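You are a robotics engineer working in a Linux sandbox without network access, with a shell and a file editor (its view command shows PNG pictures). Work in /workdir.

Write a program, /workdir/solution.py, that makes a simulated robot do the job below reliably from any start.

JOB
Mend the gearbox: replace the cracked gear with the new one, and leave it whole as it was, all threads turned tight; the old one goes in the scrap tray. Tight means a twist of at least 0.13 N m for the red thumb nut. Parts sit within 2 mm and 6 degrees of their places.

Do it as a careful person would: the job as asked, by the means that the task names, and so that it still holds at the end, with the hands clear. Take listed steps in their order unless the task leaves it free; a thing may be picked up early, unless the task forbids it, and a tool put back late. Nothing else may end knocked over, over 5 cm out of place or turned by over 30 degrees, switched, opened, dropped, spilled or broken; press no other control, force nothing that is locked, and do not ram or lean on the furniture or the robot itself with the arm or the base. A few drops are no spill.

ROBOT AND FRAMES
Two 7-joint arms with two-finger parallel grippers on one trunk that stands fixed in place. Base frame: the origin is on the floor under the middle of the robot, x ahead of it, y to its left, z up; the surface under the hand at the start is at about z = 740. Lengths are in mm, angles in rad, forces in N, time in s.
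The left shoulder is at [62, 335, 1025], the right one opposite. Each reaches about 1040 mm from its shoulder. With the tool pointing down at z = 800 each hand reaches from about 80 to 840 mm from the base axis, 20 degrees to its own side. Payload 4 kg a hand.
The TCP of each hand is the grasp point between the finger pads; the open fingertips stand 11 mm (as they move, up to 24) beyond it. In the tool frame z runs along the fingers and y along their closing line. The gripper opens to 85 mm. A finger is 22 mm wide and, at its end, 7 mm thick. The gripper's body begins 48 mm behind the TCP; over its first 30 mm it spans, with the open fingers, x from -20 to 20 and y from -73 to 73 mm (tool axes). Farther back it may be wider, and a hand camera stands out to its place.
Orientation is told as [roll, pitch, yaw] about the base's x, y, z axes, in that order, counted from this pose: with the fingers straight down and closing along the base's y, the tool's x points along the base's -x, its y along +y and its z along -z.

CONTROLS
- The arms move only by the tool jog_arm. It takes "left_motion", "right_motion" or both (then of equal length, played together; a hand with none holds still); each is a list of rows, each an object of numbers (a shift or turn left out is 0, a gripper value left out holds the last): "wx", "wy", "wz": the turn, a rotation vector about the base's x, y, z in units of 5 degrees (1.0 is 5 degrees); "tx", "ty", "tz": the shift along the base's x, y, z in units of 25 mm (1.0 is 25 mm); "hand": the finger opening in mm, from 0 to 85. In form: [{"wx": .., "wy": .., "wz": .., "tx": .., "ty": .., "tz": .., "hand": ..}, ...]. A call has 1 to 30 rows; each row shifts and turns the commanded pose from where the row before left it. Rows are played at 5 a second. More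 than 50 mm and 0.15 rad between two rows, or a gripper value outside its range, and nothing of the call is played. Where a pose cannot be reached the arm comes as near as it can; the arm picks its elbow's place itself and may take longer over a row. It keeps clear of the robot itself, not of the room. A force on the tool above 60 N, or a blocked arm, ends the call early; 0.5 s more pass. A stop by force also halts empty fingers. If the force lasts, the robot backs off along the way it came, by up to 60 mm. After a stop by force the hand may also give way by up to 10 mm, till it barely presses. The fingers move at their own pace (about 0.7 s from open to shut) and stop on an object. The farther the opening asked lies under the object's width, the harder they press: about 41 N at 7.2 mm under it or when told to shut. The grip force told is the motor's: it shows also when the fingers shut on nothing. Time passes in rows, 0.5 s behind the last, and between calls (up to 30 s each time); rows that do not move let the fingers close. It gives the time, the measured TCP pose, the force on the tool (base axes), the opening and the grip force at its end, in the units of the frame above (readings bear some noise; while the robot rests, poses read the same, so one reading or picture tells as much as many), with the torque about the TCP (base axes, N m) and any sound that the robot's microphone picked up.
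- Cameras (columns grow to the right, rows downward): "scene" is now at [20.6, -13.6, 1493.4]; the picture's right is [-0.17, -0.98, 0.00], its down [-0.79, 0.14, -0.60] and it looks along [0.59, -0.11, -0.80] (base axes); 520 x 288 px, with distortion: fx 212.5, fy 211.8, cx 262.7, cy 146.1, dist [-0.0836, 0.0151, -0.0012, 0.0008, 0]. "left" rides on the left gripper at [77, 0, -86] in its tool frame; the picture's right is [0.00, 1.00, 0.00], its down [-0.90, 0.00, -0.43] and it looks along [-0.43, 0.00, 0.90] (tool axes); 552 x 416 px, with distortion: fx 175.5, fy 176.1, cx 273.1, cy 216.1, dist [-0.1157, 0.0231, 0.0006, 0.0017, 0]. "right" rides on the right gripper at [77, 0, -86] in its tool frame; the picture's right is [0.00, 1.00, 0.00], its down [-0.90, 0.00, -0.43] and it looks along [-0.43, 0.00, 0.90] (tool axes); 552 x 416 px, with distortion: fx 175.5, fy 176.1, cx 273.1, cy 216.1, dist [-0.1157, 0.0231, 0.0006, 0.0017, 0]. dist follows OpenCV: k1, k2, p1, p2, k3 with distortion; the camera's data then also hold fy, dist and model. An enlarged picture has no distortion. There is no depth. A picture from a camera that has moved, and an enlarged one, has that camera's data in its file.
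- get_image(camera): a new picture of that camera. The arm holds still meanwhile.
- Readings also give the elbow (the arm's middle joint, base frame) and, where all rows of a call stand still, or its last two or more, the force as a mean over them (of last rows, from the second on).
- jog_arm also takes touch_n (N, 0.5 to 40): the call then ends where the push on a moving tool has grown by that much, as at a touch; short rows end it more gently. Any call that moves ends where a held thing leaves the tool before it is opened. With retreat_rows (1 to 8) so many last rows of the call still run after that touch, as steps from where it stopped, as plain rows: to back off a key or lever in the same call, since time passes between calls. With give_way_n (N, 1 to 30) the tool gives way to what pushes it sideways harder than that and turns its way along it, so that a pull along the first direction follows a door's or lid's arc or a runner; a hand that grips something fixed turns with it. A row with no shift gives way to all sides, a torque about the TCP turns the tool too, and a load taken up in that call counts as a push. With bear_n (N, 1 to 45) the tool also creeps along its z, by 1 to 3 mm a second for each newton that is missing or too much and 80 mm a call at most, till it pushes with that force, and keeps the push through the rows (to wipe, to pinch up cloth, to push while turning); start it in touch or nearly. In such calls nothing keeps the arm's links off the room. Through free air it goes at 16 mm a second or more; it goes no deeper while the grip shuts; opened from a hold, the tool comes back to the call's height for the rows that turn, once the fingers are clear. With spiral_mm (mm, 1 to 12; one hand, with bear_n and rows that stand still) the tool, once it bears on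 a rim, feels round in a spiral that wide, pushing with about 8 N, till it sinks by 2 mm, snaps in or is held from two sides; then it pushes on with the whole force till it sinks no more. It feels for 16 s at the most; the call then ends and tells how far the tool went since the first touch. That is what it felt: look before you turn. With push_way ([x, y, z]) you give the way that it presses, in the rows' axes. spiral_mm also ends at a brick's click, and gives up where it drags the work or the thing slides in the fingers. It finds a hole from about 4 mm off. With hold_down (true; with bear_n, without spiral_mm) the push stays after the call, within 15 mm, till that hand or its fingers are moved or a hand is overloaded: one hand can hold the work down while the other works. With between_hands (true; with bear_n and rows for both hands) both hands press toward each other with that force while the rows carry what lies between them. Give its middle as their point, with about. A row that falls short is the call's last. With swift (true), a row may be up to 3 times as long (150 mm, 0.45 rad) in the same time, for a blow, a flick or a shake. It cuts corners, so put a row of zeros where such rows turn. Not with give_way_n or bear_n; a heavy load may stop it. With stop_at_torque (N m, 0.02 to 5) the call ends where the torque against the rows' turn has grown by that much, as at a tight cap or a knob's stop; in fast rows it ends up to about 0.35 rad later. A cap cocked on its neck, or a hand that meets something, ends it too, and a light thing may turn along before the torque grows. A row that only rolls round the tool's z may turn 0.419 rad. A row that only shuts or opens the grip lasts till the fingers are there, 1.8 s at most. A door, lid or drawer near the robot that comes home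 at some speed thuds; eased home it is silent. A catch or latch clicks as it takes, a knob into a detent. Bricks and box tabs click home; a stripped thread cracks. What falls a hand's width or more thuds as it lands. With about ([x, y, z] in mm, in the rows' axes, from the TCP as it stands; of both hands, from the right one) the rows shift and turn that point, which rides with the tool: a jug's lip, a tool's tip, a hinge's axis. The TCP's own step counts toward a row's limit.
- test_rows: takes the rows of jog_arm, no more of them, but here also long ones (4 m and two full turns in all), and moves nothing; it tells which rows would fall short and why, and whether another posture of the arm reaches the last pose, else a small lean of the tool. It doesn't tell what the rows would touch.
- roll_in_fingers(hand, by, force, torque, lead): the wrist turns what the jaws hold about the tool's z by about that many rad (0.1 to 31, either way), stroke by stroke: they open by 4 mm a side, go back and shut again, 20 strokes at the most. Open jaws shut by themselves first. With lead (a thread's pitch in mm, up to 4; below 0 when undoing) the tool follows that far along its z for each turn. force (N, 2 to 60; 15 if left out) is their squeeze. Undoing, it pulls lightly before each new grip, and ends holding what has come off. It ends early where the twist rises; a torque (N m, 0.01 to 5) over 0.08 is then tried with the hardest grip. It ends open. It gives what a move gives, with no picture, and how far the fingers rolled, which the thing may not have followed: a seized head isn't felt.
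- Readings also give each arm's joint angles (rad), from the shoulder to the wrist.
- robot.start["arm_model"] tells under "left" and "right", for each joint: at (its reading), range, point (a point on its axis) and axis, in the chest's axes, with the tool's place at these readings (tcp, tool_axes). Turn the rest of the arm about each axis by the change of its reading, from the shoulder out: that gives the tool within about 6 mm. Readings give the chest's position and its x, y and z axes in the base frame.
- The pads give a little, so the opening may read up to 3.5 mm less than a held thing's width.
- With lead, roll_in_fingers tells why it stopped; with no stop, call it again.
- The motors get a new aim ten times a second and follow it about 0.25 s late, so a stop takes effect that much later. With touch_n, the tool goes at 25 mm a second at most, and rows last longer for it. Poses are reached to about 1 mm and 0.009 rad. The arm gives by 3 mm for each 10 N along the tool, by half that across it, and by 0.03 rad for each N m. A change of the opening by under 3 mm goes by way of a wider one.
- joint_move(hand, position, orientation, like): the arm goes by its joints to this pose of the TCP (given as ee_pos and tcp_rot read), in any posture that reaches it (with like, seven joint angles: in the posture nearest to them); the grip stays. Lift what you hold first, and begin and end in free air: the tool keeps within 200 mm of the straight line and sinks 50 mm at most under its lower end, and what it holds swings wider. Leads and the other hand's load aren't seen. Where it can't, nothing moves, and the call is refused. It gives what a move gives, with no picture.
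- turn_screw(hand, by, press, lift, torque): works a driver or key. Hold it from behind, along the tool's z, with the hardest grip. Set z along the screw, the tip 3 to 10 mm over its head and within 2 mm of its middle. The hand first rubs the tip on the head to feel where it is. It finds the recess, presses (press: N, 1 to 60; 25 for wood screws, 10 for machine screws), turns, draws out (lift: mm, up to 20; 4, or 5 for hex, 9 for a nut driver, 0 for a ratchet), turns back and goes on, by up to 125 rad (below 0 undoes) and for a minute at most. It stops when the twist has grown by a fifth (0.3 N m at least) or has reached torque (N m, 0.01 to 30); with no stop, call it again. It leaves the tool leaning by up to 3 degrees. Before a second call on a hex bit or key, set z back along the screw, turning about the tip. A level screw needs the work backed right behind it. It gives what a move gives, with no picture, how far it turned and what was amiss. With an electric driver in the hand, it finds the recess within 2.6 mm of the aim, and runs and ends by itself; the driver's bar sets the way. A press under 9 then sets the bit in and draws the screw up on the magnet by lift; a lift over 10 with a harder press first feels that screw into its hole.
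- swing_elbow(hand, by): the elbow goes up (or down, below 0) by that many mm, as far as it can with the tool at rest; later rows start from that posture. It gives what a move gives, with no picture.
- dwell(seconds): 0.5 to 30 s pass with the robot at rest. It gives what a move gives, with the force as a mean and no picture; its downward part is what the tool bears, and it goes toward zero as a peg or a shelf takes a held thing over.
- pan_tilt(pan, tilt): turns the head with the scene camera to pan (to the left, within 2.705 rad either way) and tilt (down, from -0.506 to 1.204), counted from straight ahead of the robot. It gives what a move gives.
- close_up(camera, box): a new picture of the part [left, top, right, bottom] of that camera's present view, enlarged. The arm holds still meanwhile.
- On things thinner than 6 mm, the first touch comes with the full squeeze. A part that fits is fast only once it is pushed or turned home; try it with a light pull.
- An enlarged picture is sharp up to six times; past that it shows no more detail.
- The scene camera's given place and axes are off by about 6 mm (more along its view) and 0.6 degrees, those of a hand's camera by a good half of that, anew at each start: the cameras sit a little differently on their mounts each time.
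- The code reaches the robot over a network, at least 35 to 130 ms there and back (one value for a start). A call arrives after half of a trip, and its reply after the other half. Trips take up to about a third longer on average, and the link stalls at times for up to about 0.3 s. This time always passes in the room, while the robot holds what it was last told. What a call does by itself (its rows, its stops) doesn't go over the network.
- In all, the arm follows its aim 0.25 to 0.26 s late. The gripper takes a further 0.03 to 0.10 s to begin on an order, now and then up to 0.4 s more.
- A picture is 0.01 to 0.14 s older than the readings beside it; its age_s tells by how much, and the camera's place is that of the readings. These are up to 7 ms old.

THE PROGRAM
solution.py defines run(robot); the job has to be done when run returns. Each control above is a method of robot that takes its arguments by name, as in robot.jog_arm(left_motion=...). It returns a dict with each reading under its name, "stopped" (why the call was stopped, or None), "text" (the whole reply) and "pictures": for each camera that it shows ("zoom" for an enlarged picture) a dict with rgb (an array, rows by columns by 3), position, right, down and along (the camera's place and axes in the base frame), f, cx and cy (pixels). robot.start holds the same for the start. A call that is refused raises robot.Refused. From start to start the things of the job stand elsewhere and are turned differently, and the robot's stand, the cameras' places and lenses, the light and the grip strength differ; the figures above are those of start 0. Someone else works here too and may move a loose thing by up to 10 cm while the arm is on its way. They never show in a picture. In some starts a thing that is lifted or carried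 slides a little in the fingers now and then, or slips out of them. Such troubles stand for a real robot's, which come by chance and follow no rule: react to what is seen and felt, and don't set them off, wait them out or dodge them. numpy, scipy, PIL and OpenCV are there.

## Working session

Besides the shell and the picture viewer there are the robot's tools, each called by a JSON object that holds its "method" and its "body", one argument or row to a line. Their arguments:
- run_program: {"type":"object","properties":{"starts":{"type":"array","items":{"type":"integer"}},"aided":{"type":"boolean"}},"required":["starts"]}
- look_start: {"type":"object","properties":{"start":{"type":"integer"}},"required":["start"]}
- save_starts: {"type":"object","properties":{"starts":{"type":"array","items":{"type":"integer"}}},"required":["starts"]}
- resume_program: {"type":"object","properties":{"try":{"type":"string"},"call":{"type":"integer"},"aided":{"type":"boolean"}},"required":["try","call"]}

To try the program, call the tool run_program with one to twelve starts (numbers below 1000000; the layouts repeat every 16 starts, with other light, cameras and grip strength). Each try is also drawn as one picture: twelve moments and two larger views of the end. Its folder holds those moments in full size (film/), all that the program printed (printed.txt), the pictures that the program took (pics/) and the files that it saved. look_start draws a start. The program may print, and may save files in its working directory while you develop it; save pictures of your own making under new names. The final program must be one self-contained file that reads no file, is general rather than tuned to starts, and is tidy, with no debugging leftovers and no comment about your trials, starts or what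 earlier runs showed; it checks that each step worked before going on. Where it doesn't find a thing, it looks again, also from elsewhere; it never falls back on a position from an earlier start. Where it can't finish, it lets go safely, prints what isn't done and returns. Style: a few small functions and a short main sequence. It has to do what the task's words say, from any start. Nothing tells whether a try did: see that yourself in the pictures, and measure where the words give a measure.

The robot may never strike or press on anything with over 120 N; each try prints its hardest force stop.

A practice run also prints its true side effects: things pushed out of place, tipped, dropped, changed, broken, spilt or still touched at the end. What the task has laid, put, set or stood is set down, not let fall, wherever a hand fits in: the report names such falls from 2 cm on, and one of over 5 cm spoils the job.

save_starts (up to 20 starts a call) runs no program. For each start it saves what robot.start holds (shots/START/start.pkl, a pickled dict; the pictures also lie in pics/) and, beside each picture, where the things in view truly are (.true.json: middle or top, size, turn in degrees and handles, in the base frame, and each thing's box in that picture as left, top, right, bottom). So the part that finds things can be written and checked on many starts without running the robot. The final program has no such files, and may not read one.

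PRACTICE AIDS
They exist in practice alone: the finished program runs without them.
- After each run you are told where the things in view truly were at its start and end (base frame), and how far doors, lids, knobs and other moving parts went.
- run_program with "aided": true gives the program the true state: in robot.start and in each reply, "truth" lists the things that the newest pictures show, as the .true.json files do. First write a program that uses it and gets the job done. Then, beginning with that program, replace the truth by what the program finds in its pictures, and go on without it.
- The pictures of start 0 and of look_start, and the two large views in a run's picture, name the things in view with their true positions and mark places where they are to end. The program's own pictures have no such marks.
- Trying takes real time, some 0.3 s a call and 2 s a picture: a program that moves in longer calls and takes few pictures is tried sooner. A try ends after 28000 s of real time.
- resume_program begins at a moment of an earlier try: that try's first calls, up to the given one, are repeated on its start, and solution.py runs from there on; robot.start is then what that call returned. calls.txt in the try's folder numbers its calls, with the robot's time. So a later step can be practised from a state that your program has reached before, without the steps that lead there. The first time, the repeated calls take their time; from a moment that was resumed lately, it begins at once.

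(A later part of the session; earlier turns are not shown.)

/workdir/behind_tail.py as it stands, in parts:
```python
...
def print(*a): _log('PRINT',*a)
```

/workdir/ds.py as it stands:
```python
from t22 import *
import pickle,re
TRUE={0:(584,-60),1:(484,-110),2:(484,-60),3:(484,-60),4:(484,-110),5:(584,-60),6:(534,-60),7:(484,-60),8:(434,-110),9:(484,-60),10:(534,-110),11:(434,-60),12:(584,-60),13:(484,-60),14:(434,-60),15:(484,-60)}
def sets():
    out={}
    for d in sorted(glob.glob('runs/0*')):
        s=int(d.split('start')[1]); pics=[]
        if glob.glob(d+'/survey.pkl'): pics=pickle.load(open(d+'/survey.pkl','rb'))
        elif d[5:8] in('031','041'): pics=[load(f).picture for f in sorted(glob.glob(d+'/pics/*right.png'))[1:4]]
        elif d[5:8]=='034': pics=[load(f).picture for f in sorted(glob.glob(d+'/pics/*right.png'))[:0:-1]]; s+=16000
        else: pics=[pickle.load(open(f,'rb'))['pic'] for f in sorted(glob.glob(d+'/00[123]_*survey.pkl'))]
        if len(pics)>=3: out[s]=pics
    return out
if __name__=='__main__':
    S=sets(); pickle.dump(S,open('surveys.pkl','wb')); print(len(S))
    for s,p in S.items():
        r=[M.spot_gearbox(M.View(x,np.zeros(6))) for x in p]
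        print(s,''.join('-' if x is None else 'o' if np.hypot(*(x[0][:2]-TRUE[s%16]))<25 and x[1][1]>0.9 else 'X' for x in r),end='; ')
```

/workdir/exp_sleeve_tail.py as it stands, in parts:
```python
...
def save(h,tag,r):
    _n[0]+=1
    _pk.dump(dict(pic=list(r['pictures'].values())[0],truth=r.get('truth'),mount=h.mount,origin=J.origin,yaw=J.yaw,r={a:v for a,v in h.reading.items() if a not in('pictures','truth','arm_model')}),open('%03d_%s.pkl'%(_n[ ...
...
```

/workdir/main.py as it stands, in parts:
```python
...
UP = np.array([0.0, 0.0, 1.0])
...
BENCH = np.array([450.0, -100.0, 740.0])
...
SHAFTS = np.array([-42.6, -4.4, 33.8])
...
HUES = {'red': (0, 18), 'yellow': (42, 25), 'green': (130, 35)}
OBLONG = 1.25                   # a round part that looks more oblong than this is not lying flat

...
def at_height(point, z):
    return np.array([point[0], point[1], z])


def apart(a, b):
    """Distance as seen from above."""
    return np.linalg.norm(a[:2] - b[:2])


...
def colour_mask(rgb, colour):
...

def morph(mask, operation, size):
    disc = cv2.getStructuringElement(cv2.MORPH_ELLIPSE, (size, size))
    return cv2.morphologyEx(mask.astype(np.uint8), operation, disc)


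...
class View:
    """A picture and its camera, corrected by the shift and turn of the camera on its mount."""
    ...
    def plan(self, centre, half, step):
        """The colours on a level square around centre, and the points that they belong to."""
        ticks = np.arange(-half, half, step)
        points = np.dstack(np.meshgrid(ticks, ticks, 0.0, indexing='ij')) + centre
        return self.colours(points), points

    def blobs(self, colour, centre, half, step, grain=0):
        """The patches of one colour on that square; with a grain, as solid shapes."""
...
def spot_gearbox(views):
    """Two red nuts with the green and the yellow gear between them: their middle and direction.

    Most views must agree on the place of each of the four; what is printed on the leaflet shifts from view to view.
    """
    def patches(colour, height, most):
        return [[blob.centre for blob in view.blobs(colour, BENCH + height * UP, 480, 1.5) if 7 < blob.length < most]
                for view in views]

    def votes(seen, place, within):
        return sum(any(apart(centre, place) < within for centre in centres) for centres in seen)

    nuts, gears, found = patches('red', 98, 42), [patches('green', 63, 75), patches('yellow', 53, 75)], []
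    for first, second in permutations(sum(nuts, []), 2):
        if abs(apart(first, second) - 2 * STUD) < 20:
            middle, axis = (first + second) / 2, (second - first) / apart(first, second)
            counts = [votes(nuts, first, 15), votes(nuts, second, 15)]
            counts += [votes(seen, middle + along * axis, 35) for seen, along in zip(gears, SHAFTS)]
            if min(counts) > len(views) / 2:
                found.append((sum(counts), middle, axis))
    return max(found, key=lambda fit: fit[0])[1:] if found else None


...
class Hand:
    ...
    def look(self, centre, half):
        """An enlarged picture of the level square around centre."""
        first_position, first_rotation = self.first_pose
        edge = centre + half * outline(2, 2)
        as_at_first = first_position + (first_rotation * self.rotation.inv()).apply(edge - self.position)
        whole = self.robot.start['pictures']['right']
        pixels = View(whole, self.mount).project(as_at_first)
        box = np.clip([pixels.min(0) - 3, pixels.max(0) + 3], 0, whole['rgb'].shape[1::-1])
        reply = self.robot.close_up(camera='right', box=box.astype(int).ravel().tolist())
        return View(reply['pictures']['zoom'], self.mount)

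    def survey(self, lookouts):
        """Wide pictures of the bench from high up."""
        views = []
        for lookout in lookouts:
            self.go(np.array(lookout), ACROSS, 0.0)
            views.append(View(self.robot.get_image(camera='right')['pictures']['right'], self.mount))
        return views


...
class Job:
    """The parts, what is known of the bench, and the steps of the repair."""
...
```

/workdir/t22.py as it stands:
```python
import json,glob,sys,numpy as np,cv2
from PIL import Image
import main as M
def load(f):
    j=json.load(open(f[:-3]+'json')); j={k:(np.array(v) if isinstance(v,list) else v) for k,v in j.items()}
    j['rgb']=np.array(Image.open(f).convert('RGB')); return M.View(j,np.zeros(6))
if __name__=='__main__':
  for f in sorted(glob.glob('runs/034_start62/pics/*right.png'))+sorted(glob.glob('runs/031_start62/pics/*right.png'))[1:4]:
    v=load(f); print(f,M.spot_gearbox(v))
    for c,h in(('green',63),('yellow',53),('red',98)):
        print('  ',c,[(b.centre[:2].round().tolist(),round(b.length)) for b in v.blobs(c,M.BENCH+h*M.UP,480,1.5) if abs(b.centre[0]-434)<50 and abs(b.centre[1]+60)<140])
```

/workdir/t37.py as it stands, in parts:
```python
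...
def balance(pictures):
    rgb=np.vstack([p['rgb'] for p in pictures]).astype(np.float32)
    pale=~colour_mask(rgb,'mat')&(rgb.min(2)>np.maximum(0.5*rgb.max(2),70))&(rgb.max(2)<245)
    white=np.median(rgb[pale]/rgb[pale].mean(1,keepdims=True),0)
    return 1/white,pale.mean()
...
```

View /workdir/m2.png

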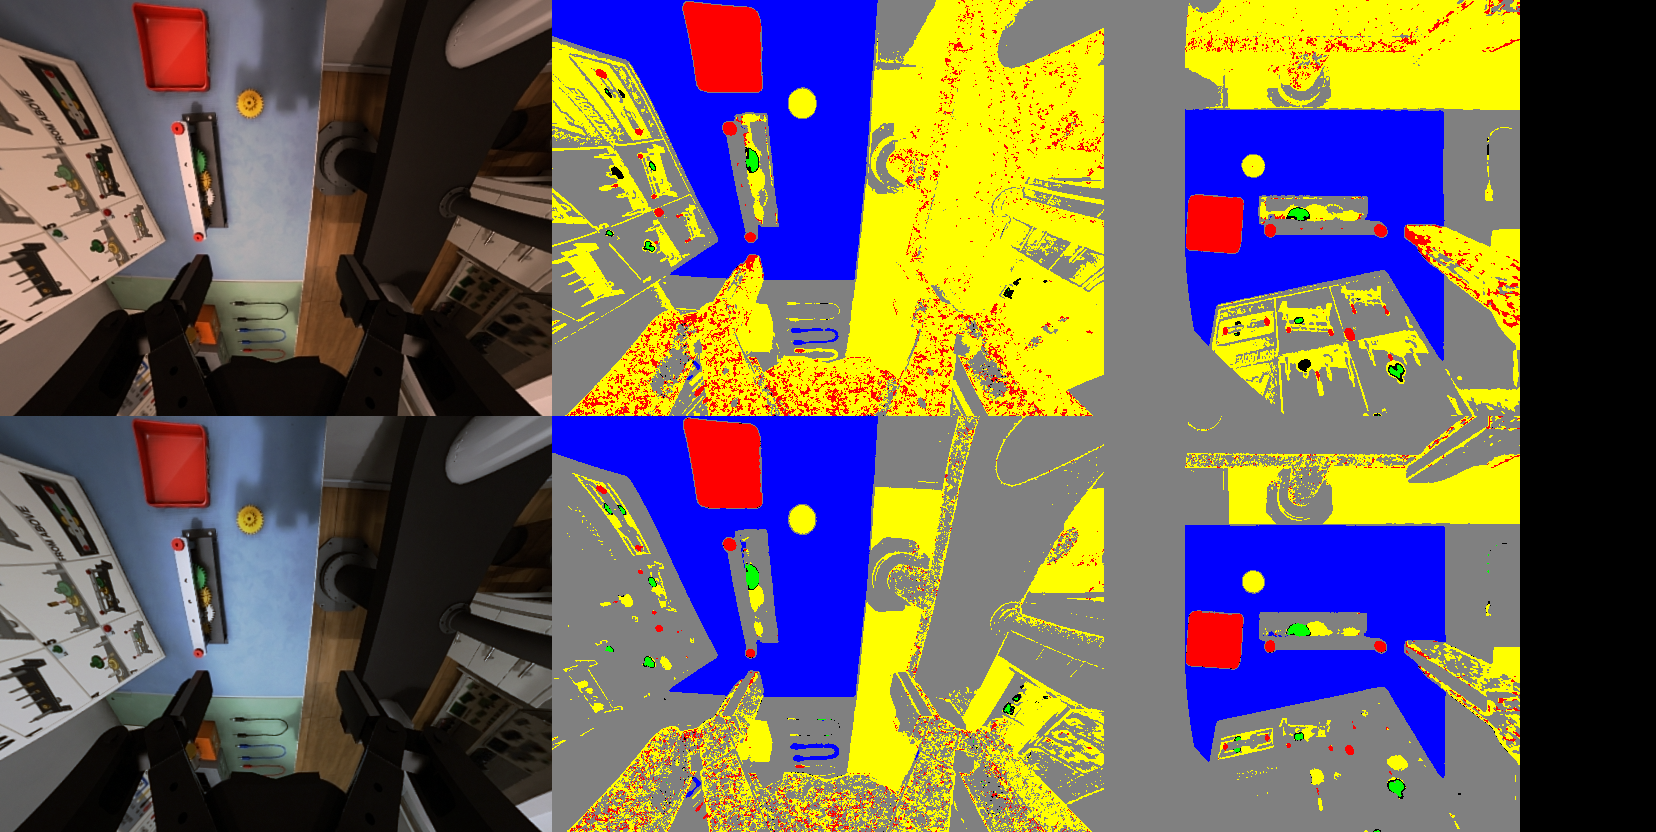

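```bash
cd /workdir; sed -n 374,383p main.py; nproc; python3 - <<'E'
s=open('main_v12.py').read()
def rep(a,b):
    global s
    assert s.count(a)==1,(a,s.count(a)); s=s.replace(a,b)
rep("""OBLONG = 1.25 ""","""PLAIN_LIGHT = np.float32([1.05, 1.02, 0.93])    # the tint of pale things for which these hues hold
OBLONG = 1.25 """)
rep('''def morph(mask, operation, size):''','''def white_balance(rgb):
    """The gains that take the colour cast out of a wide picture, judged by the pale things beside the mat."""
    rgb = rgb.astype(np.float32)
    pale = rgb[~colour_mask(rgb, 'mat') & (rgb.min(2) > np.maximum(rgb.max(2) / 2, 70)) & (rgb.max(2) < 245)]
    return PLAIN_LIGHT / np.median(np.vstack([pale / pale.mean(1, keepdims=True), PLAIN_LIGHT]), 0)


def balanced(picture, gains):
    """The picture with these gains; what was overexposed stays white."""
    return {**picture, 'rgb': np.minimum(picture['rgb'] * gains, 255 * gains.min())}


def morph(mask, operation, size):''')
rep("""        return View(reply['pictures']['zoom'], self.mount)
""","""        return View(balanced(reply['pictures']['zoom'], self.gains), self.mount)
""")
rep('''        """Wide pictures of the bench from high up."""''','''        """Wide pictures of the bench from high up. The very first sets the white balance."""''')
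rep("""            views.append(View(self.robot.get_image(camera='right')['pictures']['right'], self.mount))
""","""            picture = self.robot.get_image(camera='right')['pictures']['right']
            if self.gains is None:
                self.gains = white_balance(picture['rgb'])
            views.append(View(balanced(picture, self.gains), self.mount))
""")
import re
m=re.search(r"        self\.mount = np\.zeros\(6\).*\n",s); print(m.group(0))
s=s.replace(m.group(0),m.group(0)+"        self.gains = None\n")
open('main.py','w').write(s)
E
diff main.py main_v12.py; awk 'length>120' main.py; ls runs/054_start97/pics | head -30 | tr '\n' ' '
cat > t38.py <<'E'
import os; os.environ['OMP_NUM_THREADS']='1'; os.environ['OPENBLAS_NUM_THREADS']='1'
from t27 import *
from ds import TRUE
from multiprocessing import Pool
cv2.setNumThreads(1)
S=pickle.load(open('surveys2.pkl','rb'))
def find(s):
    p=S[s]; g=white_balance(p[0]['rgb']); out=[]
    for pics in (p[:3],[balanced(x,g) for x in p[:3]]):
        r=spot_gearbox([View(x,np.zeros(6)) for x in pics])
        out.append('none' if r is None else 'ok' if np.hypot(*(r[0][:2]-TRUE[s%16]))<25 and r[1][1]>0.98 else 'WRONG')
    return s,out,g.round(2),g.dtype
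def close(d):
    g=white_balance(load(sorted(glob.glob(d+'/pics/*right.png'))[1]).picture['rgb']); j=Job(R); out=[];n=0;worst=0
    for f in sorted(glob.glob(d+'/pics/*zoom*.png'))[11:]:
        v=load(f); w=View(balanced(v.picture,g),np.zeros(6))
        for part in (j.new,j.cracked,j.green,j.sleeve,j.nuts[0],j.tray):
            top=at_height(v.origin,740+part.rim)
            a,b=([x for x in (spot_gears if part in j.gears else spot_shapes)(u,part,top) if apart(x.centre,top)<15] for u in (v,w))
            if len(a)!=len(b): out.append((f[-14:],part.name,len(a),len(b)))
            elif a:
                n+=1; e=apart(a[0].centre,b[0].centre); worst=max(worst,e)
                if e>0.4: out.append((f[-14:],part.name,round(e,1),round(a[0].length,1),round(a[0].breadth,1),round(b[0].length,1),round(b[0].breadth,1)))
    return d,g.round(2),n,round(worst,2),out
with Pool() as P:
    r=P.map(find,list(S)); print(len(r),[x for x in r if x[1]!=['ok','ok']],flush=True)
    for x in P.imap(close,[f'runs/{k}' for k in '054_start98 041_start80 046_start87 046_start95 031_start62 041_start73 031_start61 054_start105'.split()]): print(x,flush=True)
E
time timeout 150 python3 t38.py
```

```text
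class Hand:
    """The right hand and its camera. Every move checks that the hand's load is still in it."""

    def __init__(self, robot):
        self.robot, self.reading = robot, robot.start
        self.mount = np.zeros(6)
        self.load = None
        self.first_pose = self.position, self.rotation

    @property
2
        self.mount = np.zeros(6)

55d54
< PLAIN_LIGHT = np.float32([1.05, 1.02, 0.93])    # the tint of pale things for which these hues hold
147,158d145
< def white_balance(rgb):
<     """The gains that take the colour cast out of a wide picture, judged by the pale things beside the mat."""
<     rgb = rgb.astype(np.float32)
<     pale = rgb[~colour_mask(rgb, 'mat') & (rgb.min(2) > np.maximum(rgb.max(2) / 2, 70)) & (rgb.max(2) < 245)]
<     return PLAIN_LIGHT / np.median(np.vstack([pale / pale.mean(1, keepdims=True), PLAIN_LIGHT]), 0)
< 
< 
< def balanced(picture, gains):
<     """The picture with these gains; what was overexposed stays white."""
<     return {**picture, 'rgb': np.minimum(picture['rgb'] * gains, 255 * gains.min())}
< 
< 
393d379
<         self.gains = None
495c481
<         return View(balanced(reply['pictures']['zoom'], self.gains), self.mount)
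---
>         return View(reply['pictures']['zoom'], self.mount)
498c484
<         """Wide pictures of the bench from high up. The very first sets the white balance."""
---
>         """Wide pictures of the bench from high up."""
502,505c488
<             picture = self.robot.get_image(camera='right')['pictures']['right']
<             if self.gains is None:
<                 self.gains = white_balance(picture['rgb'])
<             views.append(View(balanced(picture, self.gains), self.mount))
---
>             views.append(View(self.robot.get_image(camera='right')['pictures']['right'], self.mount))
000_left.json 000_left.png 000_right.json 000_right.png 000_scene.json 000_scene.png 008_right.json 008_right.png 010_right.json 010_right.png 013_right.json 013_right.png 015_zoom.json 015_zoom.png 017_zoom.json 017_zoom.png 020_zoom.json 020_zoom.png 022_zoom.json 022_zoom.png 024_zoom.json 024_zoom.png 027_zoom.json 027_zoom.png 029_zoom.json 029_zoom.png 032_zoom.json 032_zoom.png 034_zoom.json 034_zoom.png 109 [(40, ['none', 'none'], array([1.14, 1.01, 0.87], dtype=float32), dtype('float32')), (43, ['none', 'none'], array([0.98, 1.02, 1.  ], dtype=float32), dtype('float32')), (46, ['none', 'ok'], array([1.05, 0.99, 0.96], dtype=float32), dtype('float32')), (62, ['none', 'ok'], array([1.12, 0.99, 0.9 ], dtype=float32), dtype('float32')), (69, ['none', 'none'], array([0.98, 1.  , 1.02], dtype=float32), dtype('float32')), (16062, ['none', 'ok'], array([1.12, 0.99, 0.9 ], dtype=float32), dtype('float32')), (85, ['ok', 'none'], array([1.02, 1.02, 0.96], dtype=float32), dtype('float32')), (96, ['none', 'ok'], array([0.88, 1.06, 1.11], dtype=float32), dtype('float32'))]
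('runs/054_start98', array([0.92, 1.01, 1.12], dtype=float32), 13, np.float64(0.58), [('s/264_zoom.png', 'scrap tray', np.float64(0.6), 127.3, 119.1, 119.1, 118.8)])
('runs/041_start80', array([0.91, 1.01, 1.11], dtype=float32), 12, np.float64(0.2), [])
('runs/046_start87', array([0.92, 1.02, 1.1 ], dtype=float32), 11, np.float64(0.59), [('s/326_zoom.png', 'sleeve', np.float64(0.6), 12.3, 12.0, 12.2, 11.0)])
('runs/046_start95', array([0.95, 0.97, 1.1 ], dtype=float32), 10, np.float64(0.1), [])
('runs/031_start62', array([1.12, 0.99, 0.9 ], dtype=float32), 10, np.float64(0.15), [])
('runs/041_start73', array([1.07, 1.  , 0.94], dtype=float32), 10, np.float64(0.13), [])
('runs/031_start61', array([0.94, 1.01, 1.07], dtype=float32), 12, np.float64(0.12), [])
('runs/054_start105', array([1.01, 1.  , 0.99], dtype=float32), 11, np.float64(0.04), [])
real	0m52.879s
user	1m23.463s
sys	0m17.331s
```

```bash
cd /workdir; cat > t39.py <<'E'
from t27 import *
from ds import TRUE
S=pickle.load(open('surveys2.pkl','rb'))
S[69]=[load(f).picture for f in sorted(glob.glob('runs/031_start69/pics/*right.png'))[1:8]]
S[96]=[load(f).picture for f in sorted(glob.glob('runs/054_start96/pics/*right.png'))[1:8]]
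for s in (40,43,46,62,69,85,96):
    p=S[s]; g=white_balance(p[0]['rgb'])
    for pics in (p,[balanced(x,g) for x in p]):
        V=[View(x,np.zeros(6)) for x in pics]; r=spot_gearbox(V)
        print(s,len(p),r and r[0].round(),TRUE[s%16])
    o=np.array([*TRUE[s%16],740.])
    for name,col,h,al in (('nutR','red',98,-102),('nutL','red',98,102),('green','green',63,-42),('yel','yellow',53,-4)):
        q=o+[0,al,h]
        print('   ',name,[[(round(apart(b.centre,q)),round(b.length)) for b in v.blobs(col,BENCH+h*UP,480,1.5) if apart(b.centre,q)<max(40,b.length*.5) and b.length<300] for v in V])
v=load('runs/046_start87/pics/326_zoom.png'); g=white_balance(S[87][0]['rgb']); w=View(balanced(v.picture,g),np.zeros(6))
top=at_height(v.origin,759); ims=[]
for u in (v,w):
    rgb=u.plan(top,15,0.1)[0]; ims+= [np.clip(rgb,0,255).astype(np.uint8), np.dstack([colour_mask(rgb,'yellow')*np.uint8(255)]*3)]
Image.fromarray(np.hstack(ims)).save('m3.png')
E
python3 t39.py
```

```text
40 3 None (434, -110)
40 3 None (434, -110)
    nutR [[(5, 20)], [], []]
    nutL [[], [(2, 24)], [(4, 21)]]
    green [[(22, 30), (18, 34)], [], [(23, 27), (18, 28)]]
    yel [[(23, 36), (19, 38)], [(22, 32), (20, 32)], [(23, 42), (18, 42)]]
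43 3 None (434, -60)
43 3 None (434, -60)
    nutR [[(8, 20)], [], []]
    nutL [[(7, 16)], [(10, 24)], [(6, 20)]]
    green [[(23, 26), (18, 21)], [(26, 15), (20, 24)], [(23, 38), (18, 38)]]
    yel [[(24, 33), (19, 34)], [(26, 30), (22, 30)], [(24, 40), (19, 42)]]
46 3 None (434, -60)
46 3 [436. -58. 838.] (434, -60)
    nutR [[(4, 21)], [(5, 9), (7, 15)], []]
    nutL [[(3, 20)], [(2, 27)], [(4, 18)]]
    green [[(22, 26), (16, 18)], [(18, 21)], [(23, 39), (18, 40)]]
    yel [[(22, 34), (18, 32)], [(22, 30), (18, 32)], [(24, 40), (18, 40)]]
62 3 None (434, -60)
62 3 [432. -61. 838.] (434, -60)
    nutR [[(2, 20)], [(2, 7), (9, 14)], []]
    nutL [[(3, 21)], [(5, 28)], [(2, 20)]]
    green [[(17, 22), (20, 24)], [(19, 32), (23, 15)], [(18, 40), (22, 40)]]
    yel [[(18, 33), (21, 34)], [(19, 32), (22, 30)], [(18, 38), (22, 40)]]
69 3 None (584, -60)
69 3 None (584, -60)
    nutR [[(8, 24)], [(6, 59)], []]
    nutL [[(10, 26)], [(13, 30)], [(8, 24)]]
    green [[(10, 50)], [(9, 48)], [(11, 52)]]
    yel [[(7, 54)], [(10, 57)], [(8, 52)]]
85 3 [585. -59. 838.] (584, -60)
85 3 None (584, -60)
    nutR [[(2, 22)], [(7, 46)], []]
    nutL [[(34, 13), (1, 22)], [(3, 27)], [(2, 22)]]
    green [[(15, 52)], [(18, 51)], [(16, 51)]]
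    yel [[(14, 48)], [(15, 55)], [(15, 50)]]
96 7 None (584, -60)
96 7 [589. -57. 838.] (584, -60)
    nutR [[(5, 24)], [(7, 26)], [], [(2, 18)], [(6, 26)], [(7, 28)], [(6, 24)]]
    nutL [[(7, 25)], [(12, 31)], [(5, 22)], [(6, 21)], [(9, 28)], [], [(10, 30)]]
    green [[(12, 46)], [(12, 50)], [(13, 50)], [(16, 25)], [(8, 51)], [(9, 54)], [(26, 17), (16, 39)]]
    yel [[(12, 57)], [(38, 15), (34, 108)], [(12, 60)], [(26, 29), (16, 39)], [(30, 122)], [(21, 106)], [(28, 21), (17, 36)]]
```

View /workdir/m3.png

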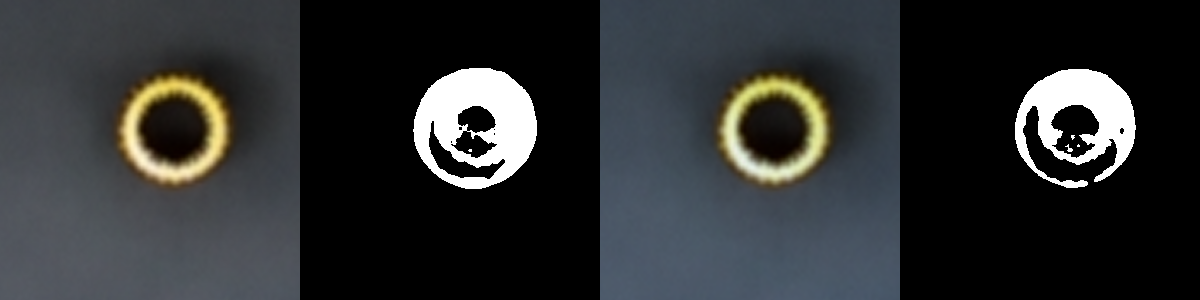

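```bash
cd /workdir; cat > t40.py <<'E'
import os; os.environ['OMP_NUM_THREADS']='1'; os.environ['OPENBLAS_NUM_THREADS']='1'
from t27 import *
from ds import TRUE
from multiprocessing import Pool
from collections import Counter
cv2.setNumThreads(1)
S=pickle.load(open('surveys2.pkl','rb'))
for d in glob.glob('runs/0[345]*_start*'):
    fs=sorted(glob.glob(d+'/pics/*.png'))[3:10]
    if len(fs)==7 and all('right' in f for f in fs) and d[5:8] in('031','041','046','054'): S[int(d.split('start')[1])]=[load(f).picture for f in fs]
def one(s):
    p=S[s]; g=white_balance(p[0]['rgb']); V=[View(balanced(x,g),np.zeros(6)) for x in p]
    B={c:[v.blobs(c,BENCH+h*UP,480,1.5) for v in V] for c,h in(('red',98),('green',63),('yellow',53))}
    out=[]
    for n in sorted({3,len(p)}):
      for most in (75,130):
        P=lambda c,m:[[b.centre for b in L if 7<b.length<m] for L in B[c][:n]]
        Rr,G,Y=P('red',42),P('green',75),P('yellow',most)
        vt=lambda L,q,t:sum(any(apart(c,q)<t for c in cs) for cs in L)
        tv=fv=0
        for a,b in permutations(sum(Rr,[]),2):
            if abs(apart(a,b)-204)<20:
                m,ax=(a+b)/2,(b-a)/apart(a,b); k=min(vt(Rr,a,15),vt(Rr,b,15),vt(G,m+SHAFTS[0]*ax,35),vt(Y,m+SHAFTS[1]*ax,35))
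                if np.hypot(*(m[:2]-TRUE[s%16]))<25 and ax[1]>0.98: tv=max(tv,k)
                else: fv=max(fv,k)
        out.append((n,most,tv,fv,s))
    return out
with Pool() as P: r=sum(P.map(one,list(S)),[])
for key in sorted({x[:2] for x in r}):
    print(key,'true',sorted(Counter(x[2] for x in r if x[:2]==key).items()),'false',sorted(Counter(x[3] for x in r if x[:2]==key).items()))
print([x for x in r if x[0]>3 and x[1]==130])
E
time python3 t40.py
```

```text
(3, 75) true [(1, 4), (2, 105)] false [(0, 12), (1, 97)]
(3, 130) true [(1, 4), (2, 105)] false [(0, 12), (1, 97)]
(7, 75) true [(5, 1), (6, 12)] false [(1, 5), (2, 7), (3, 1)]
(7, 130) true [(6, 13)] false [(1, 5), (2, 7), (3, 1)]
[(7, 130, 6, 1, 1600), (7, 130, 6, 1, 1601), (7, 130, 6, 2, 1602), (7, 130, 6, 2, 1603), (7, 130, 6, 2, 1604), (7, 130, 6, 1, 1605), (7, 130, 6, 1, 1606), (7, 130, 6, 1, 1607), (7, 130, 6, 3, 1608), (7, 130, 6, 2, 1609), (7, 130, 6, 2, 1610), (7, 130, 6, 2, 1611), (7, 130, 6, 2, 96)]
real	0m42.224s
user	0m59.763s
sys	0m10.034s
```

```bash
cd /workdir; sed -i "s/patches('yellow', 53, 75)/patches('yellow', 53, 130)/" main.py; awk 'length>120' main.py; python3 -c "import main" && cp main.py solution.py && cp main.py main_v13.py; grep -n "patches('yellow'" solution.py
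```

```text
261:    nuts, gears, found = patches('red', 98, 42), [patches('green', 63, 75), patches('yellow', 53, 130)], []
```

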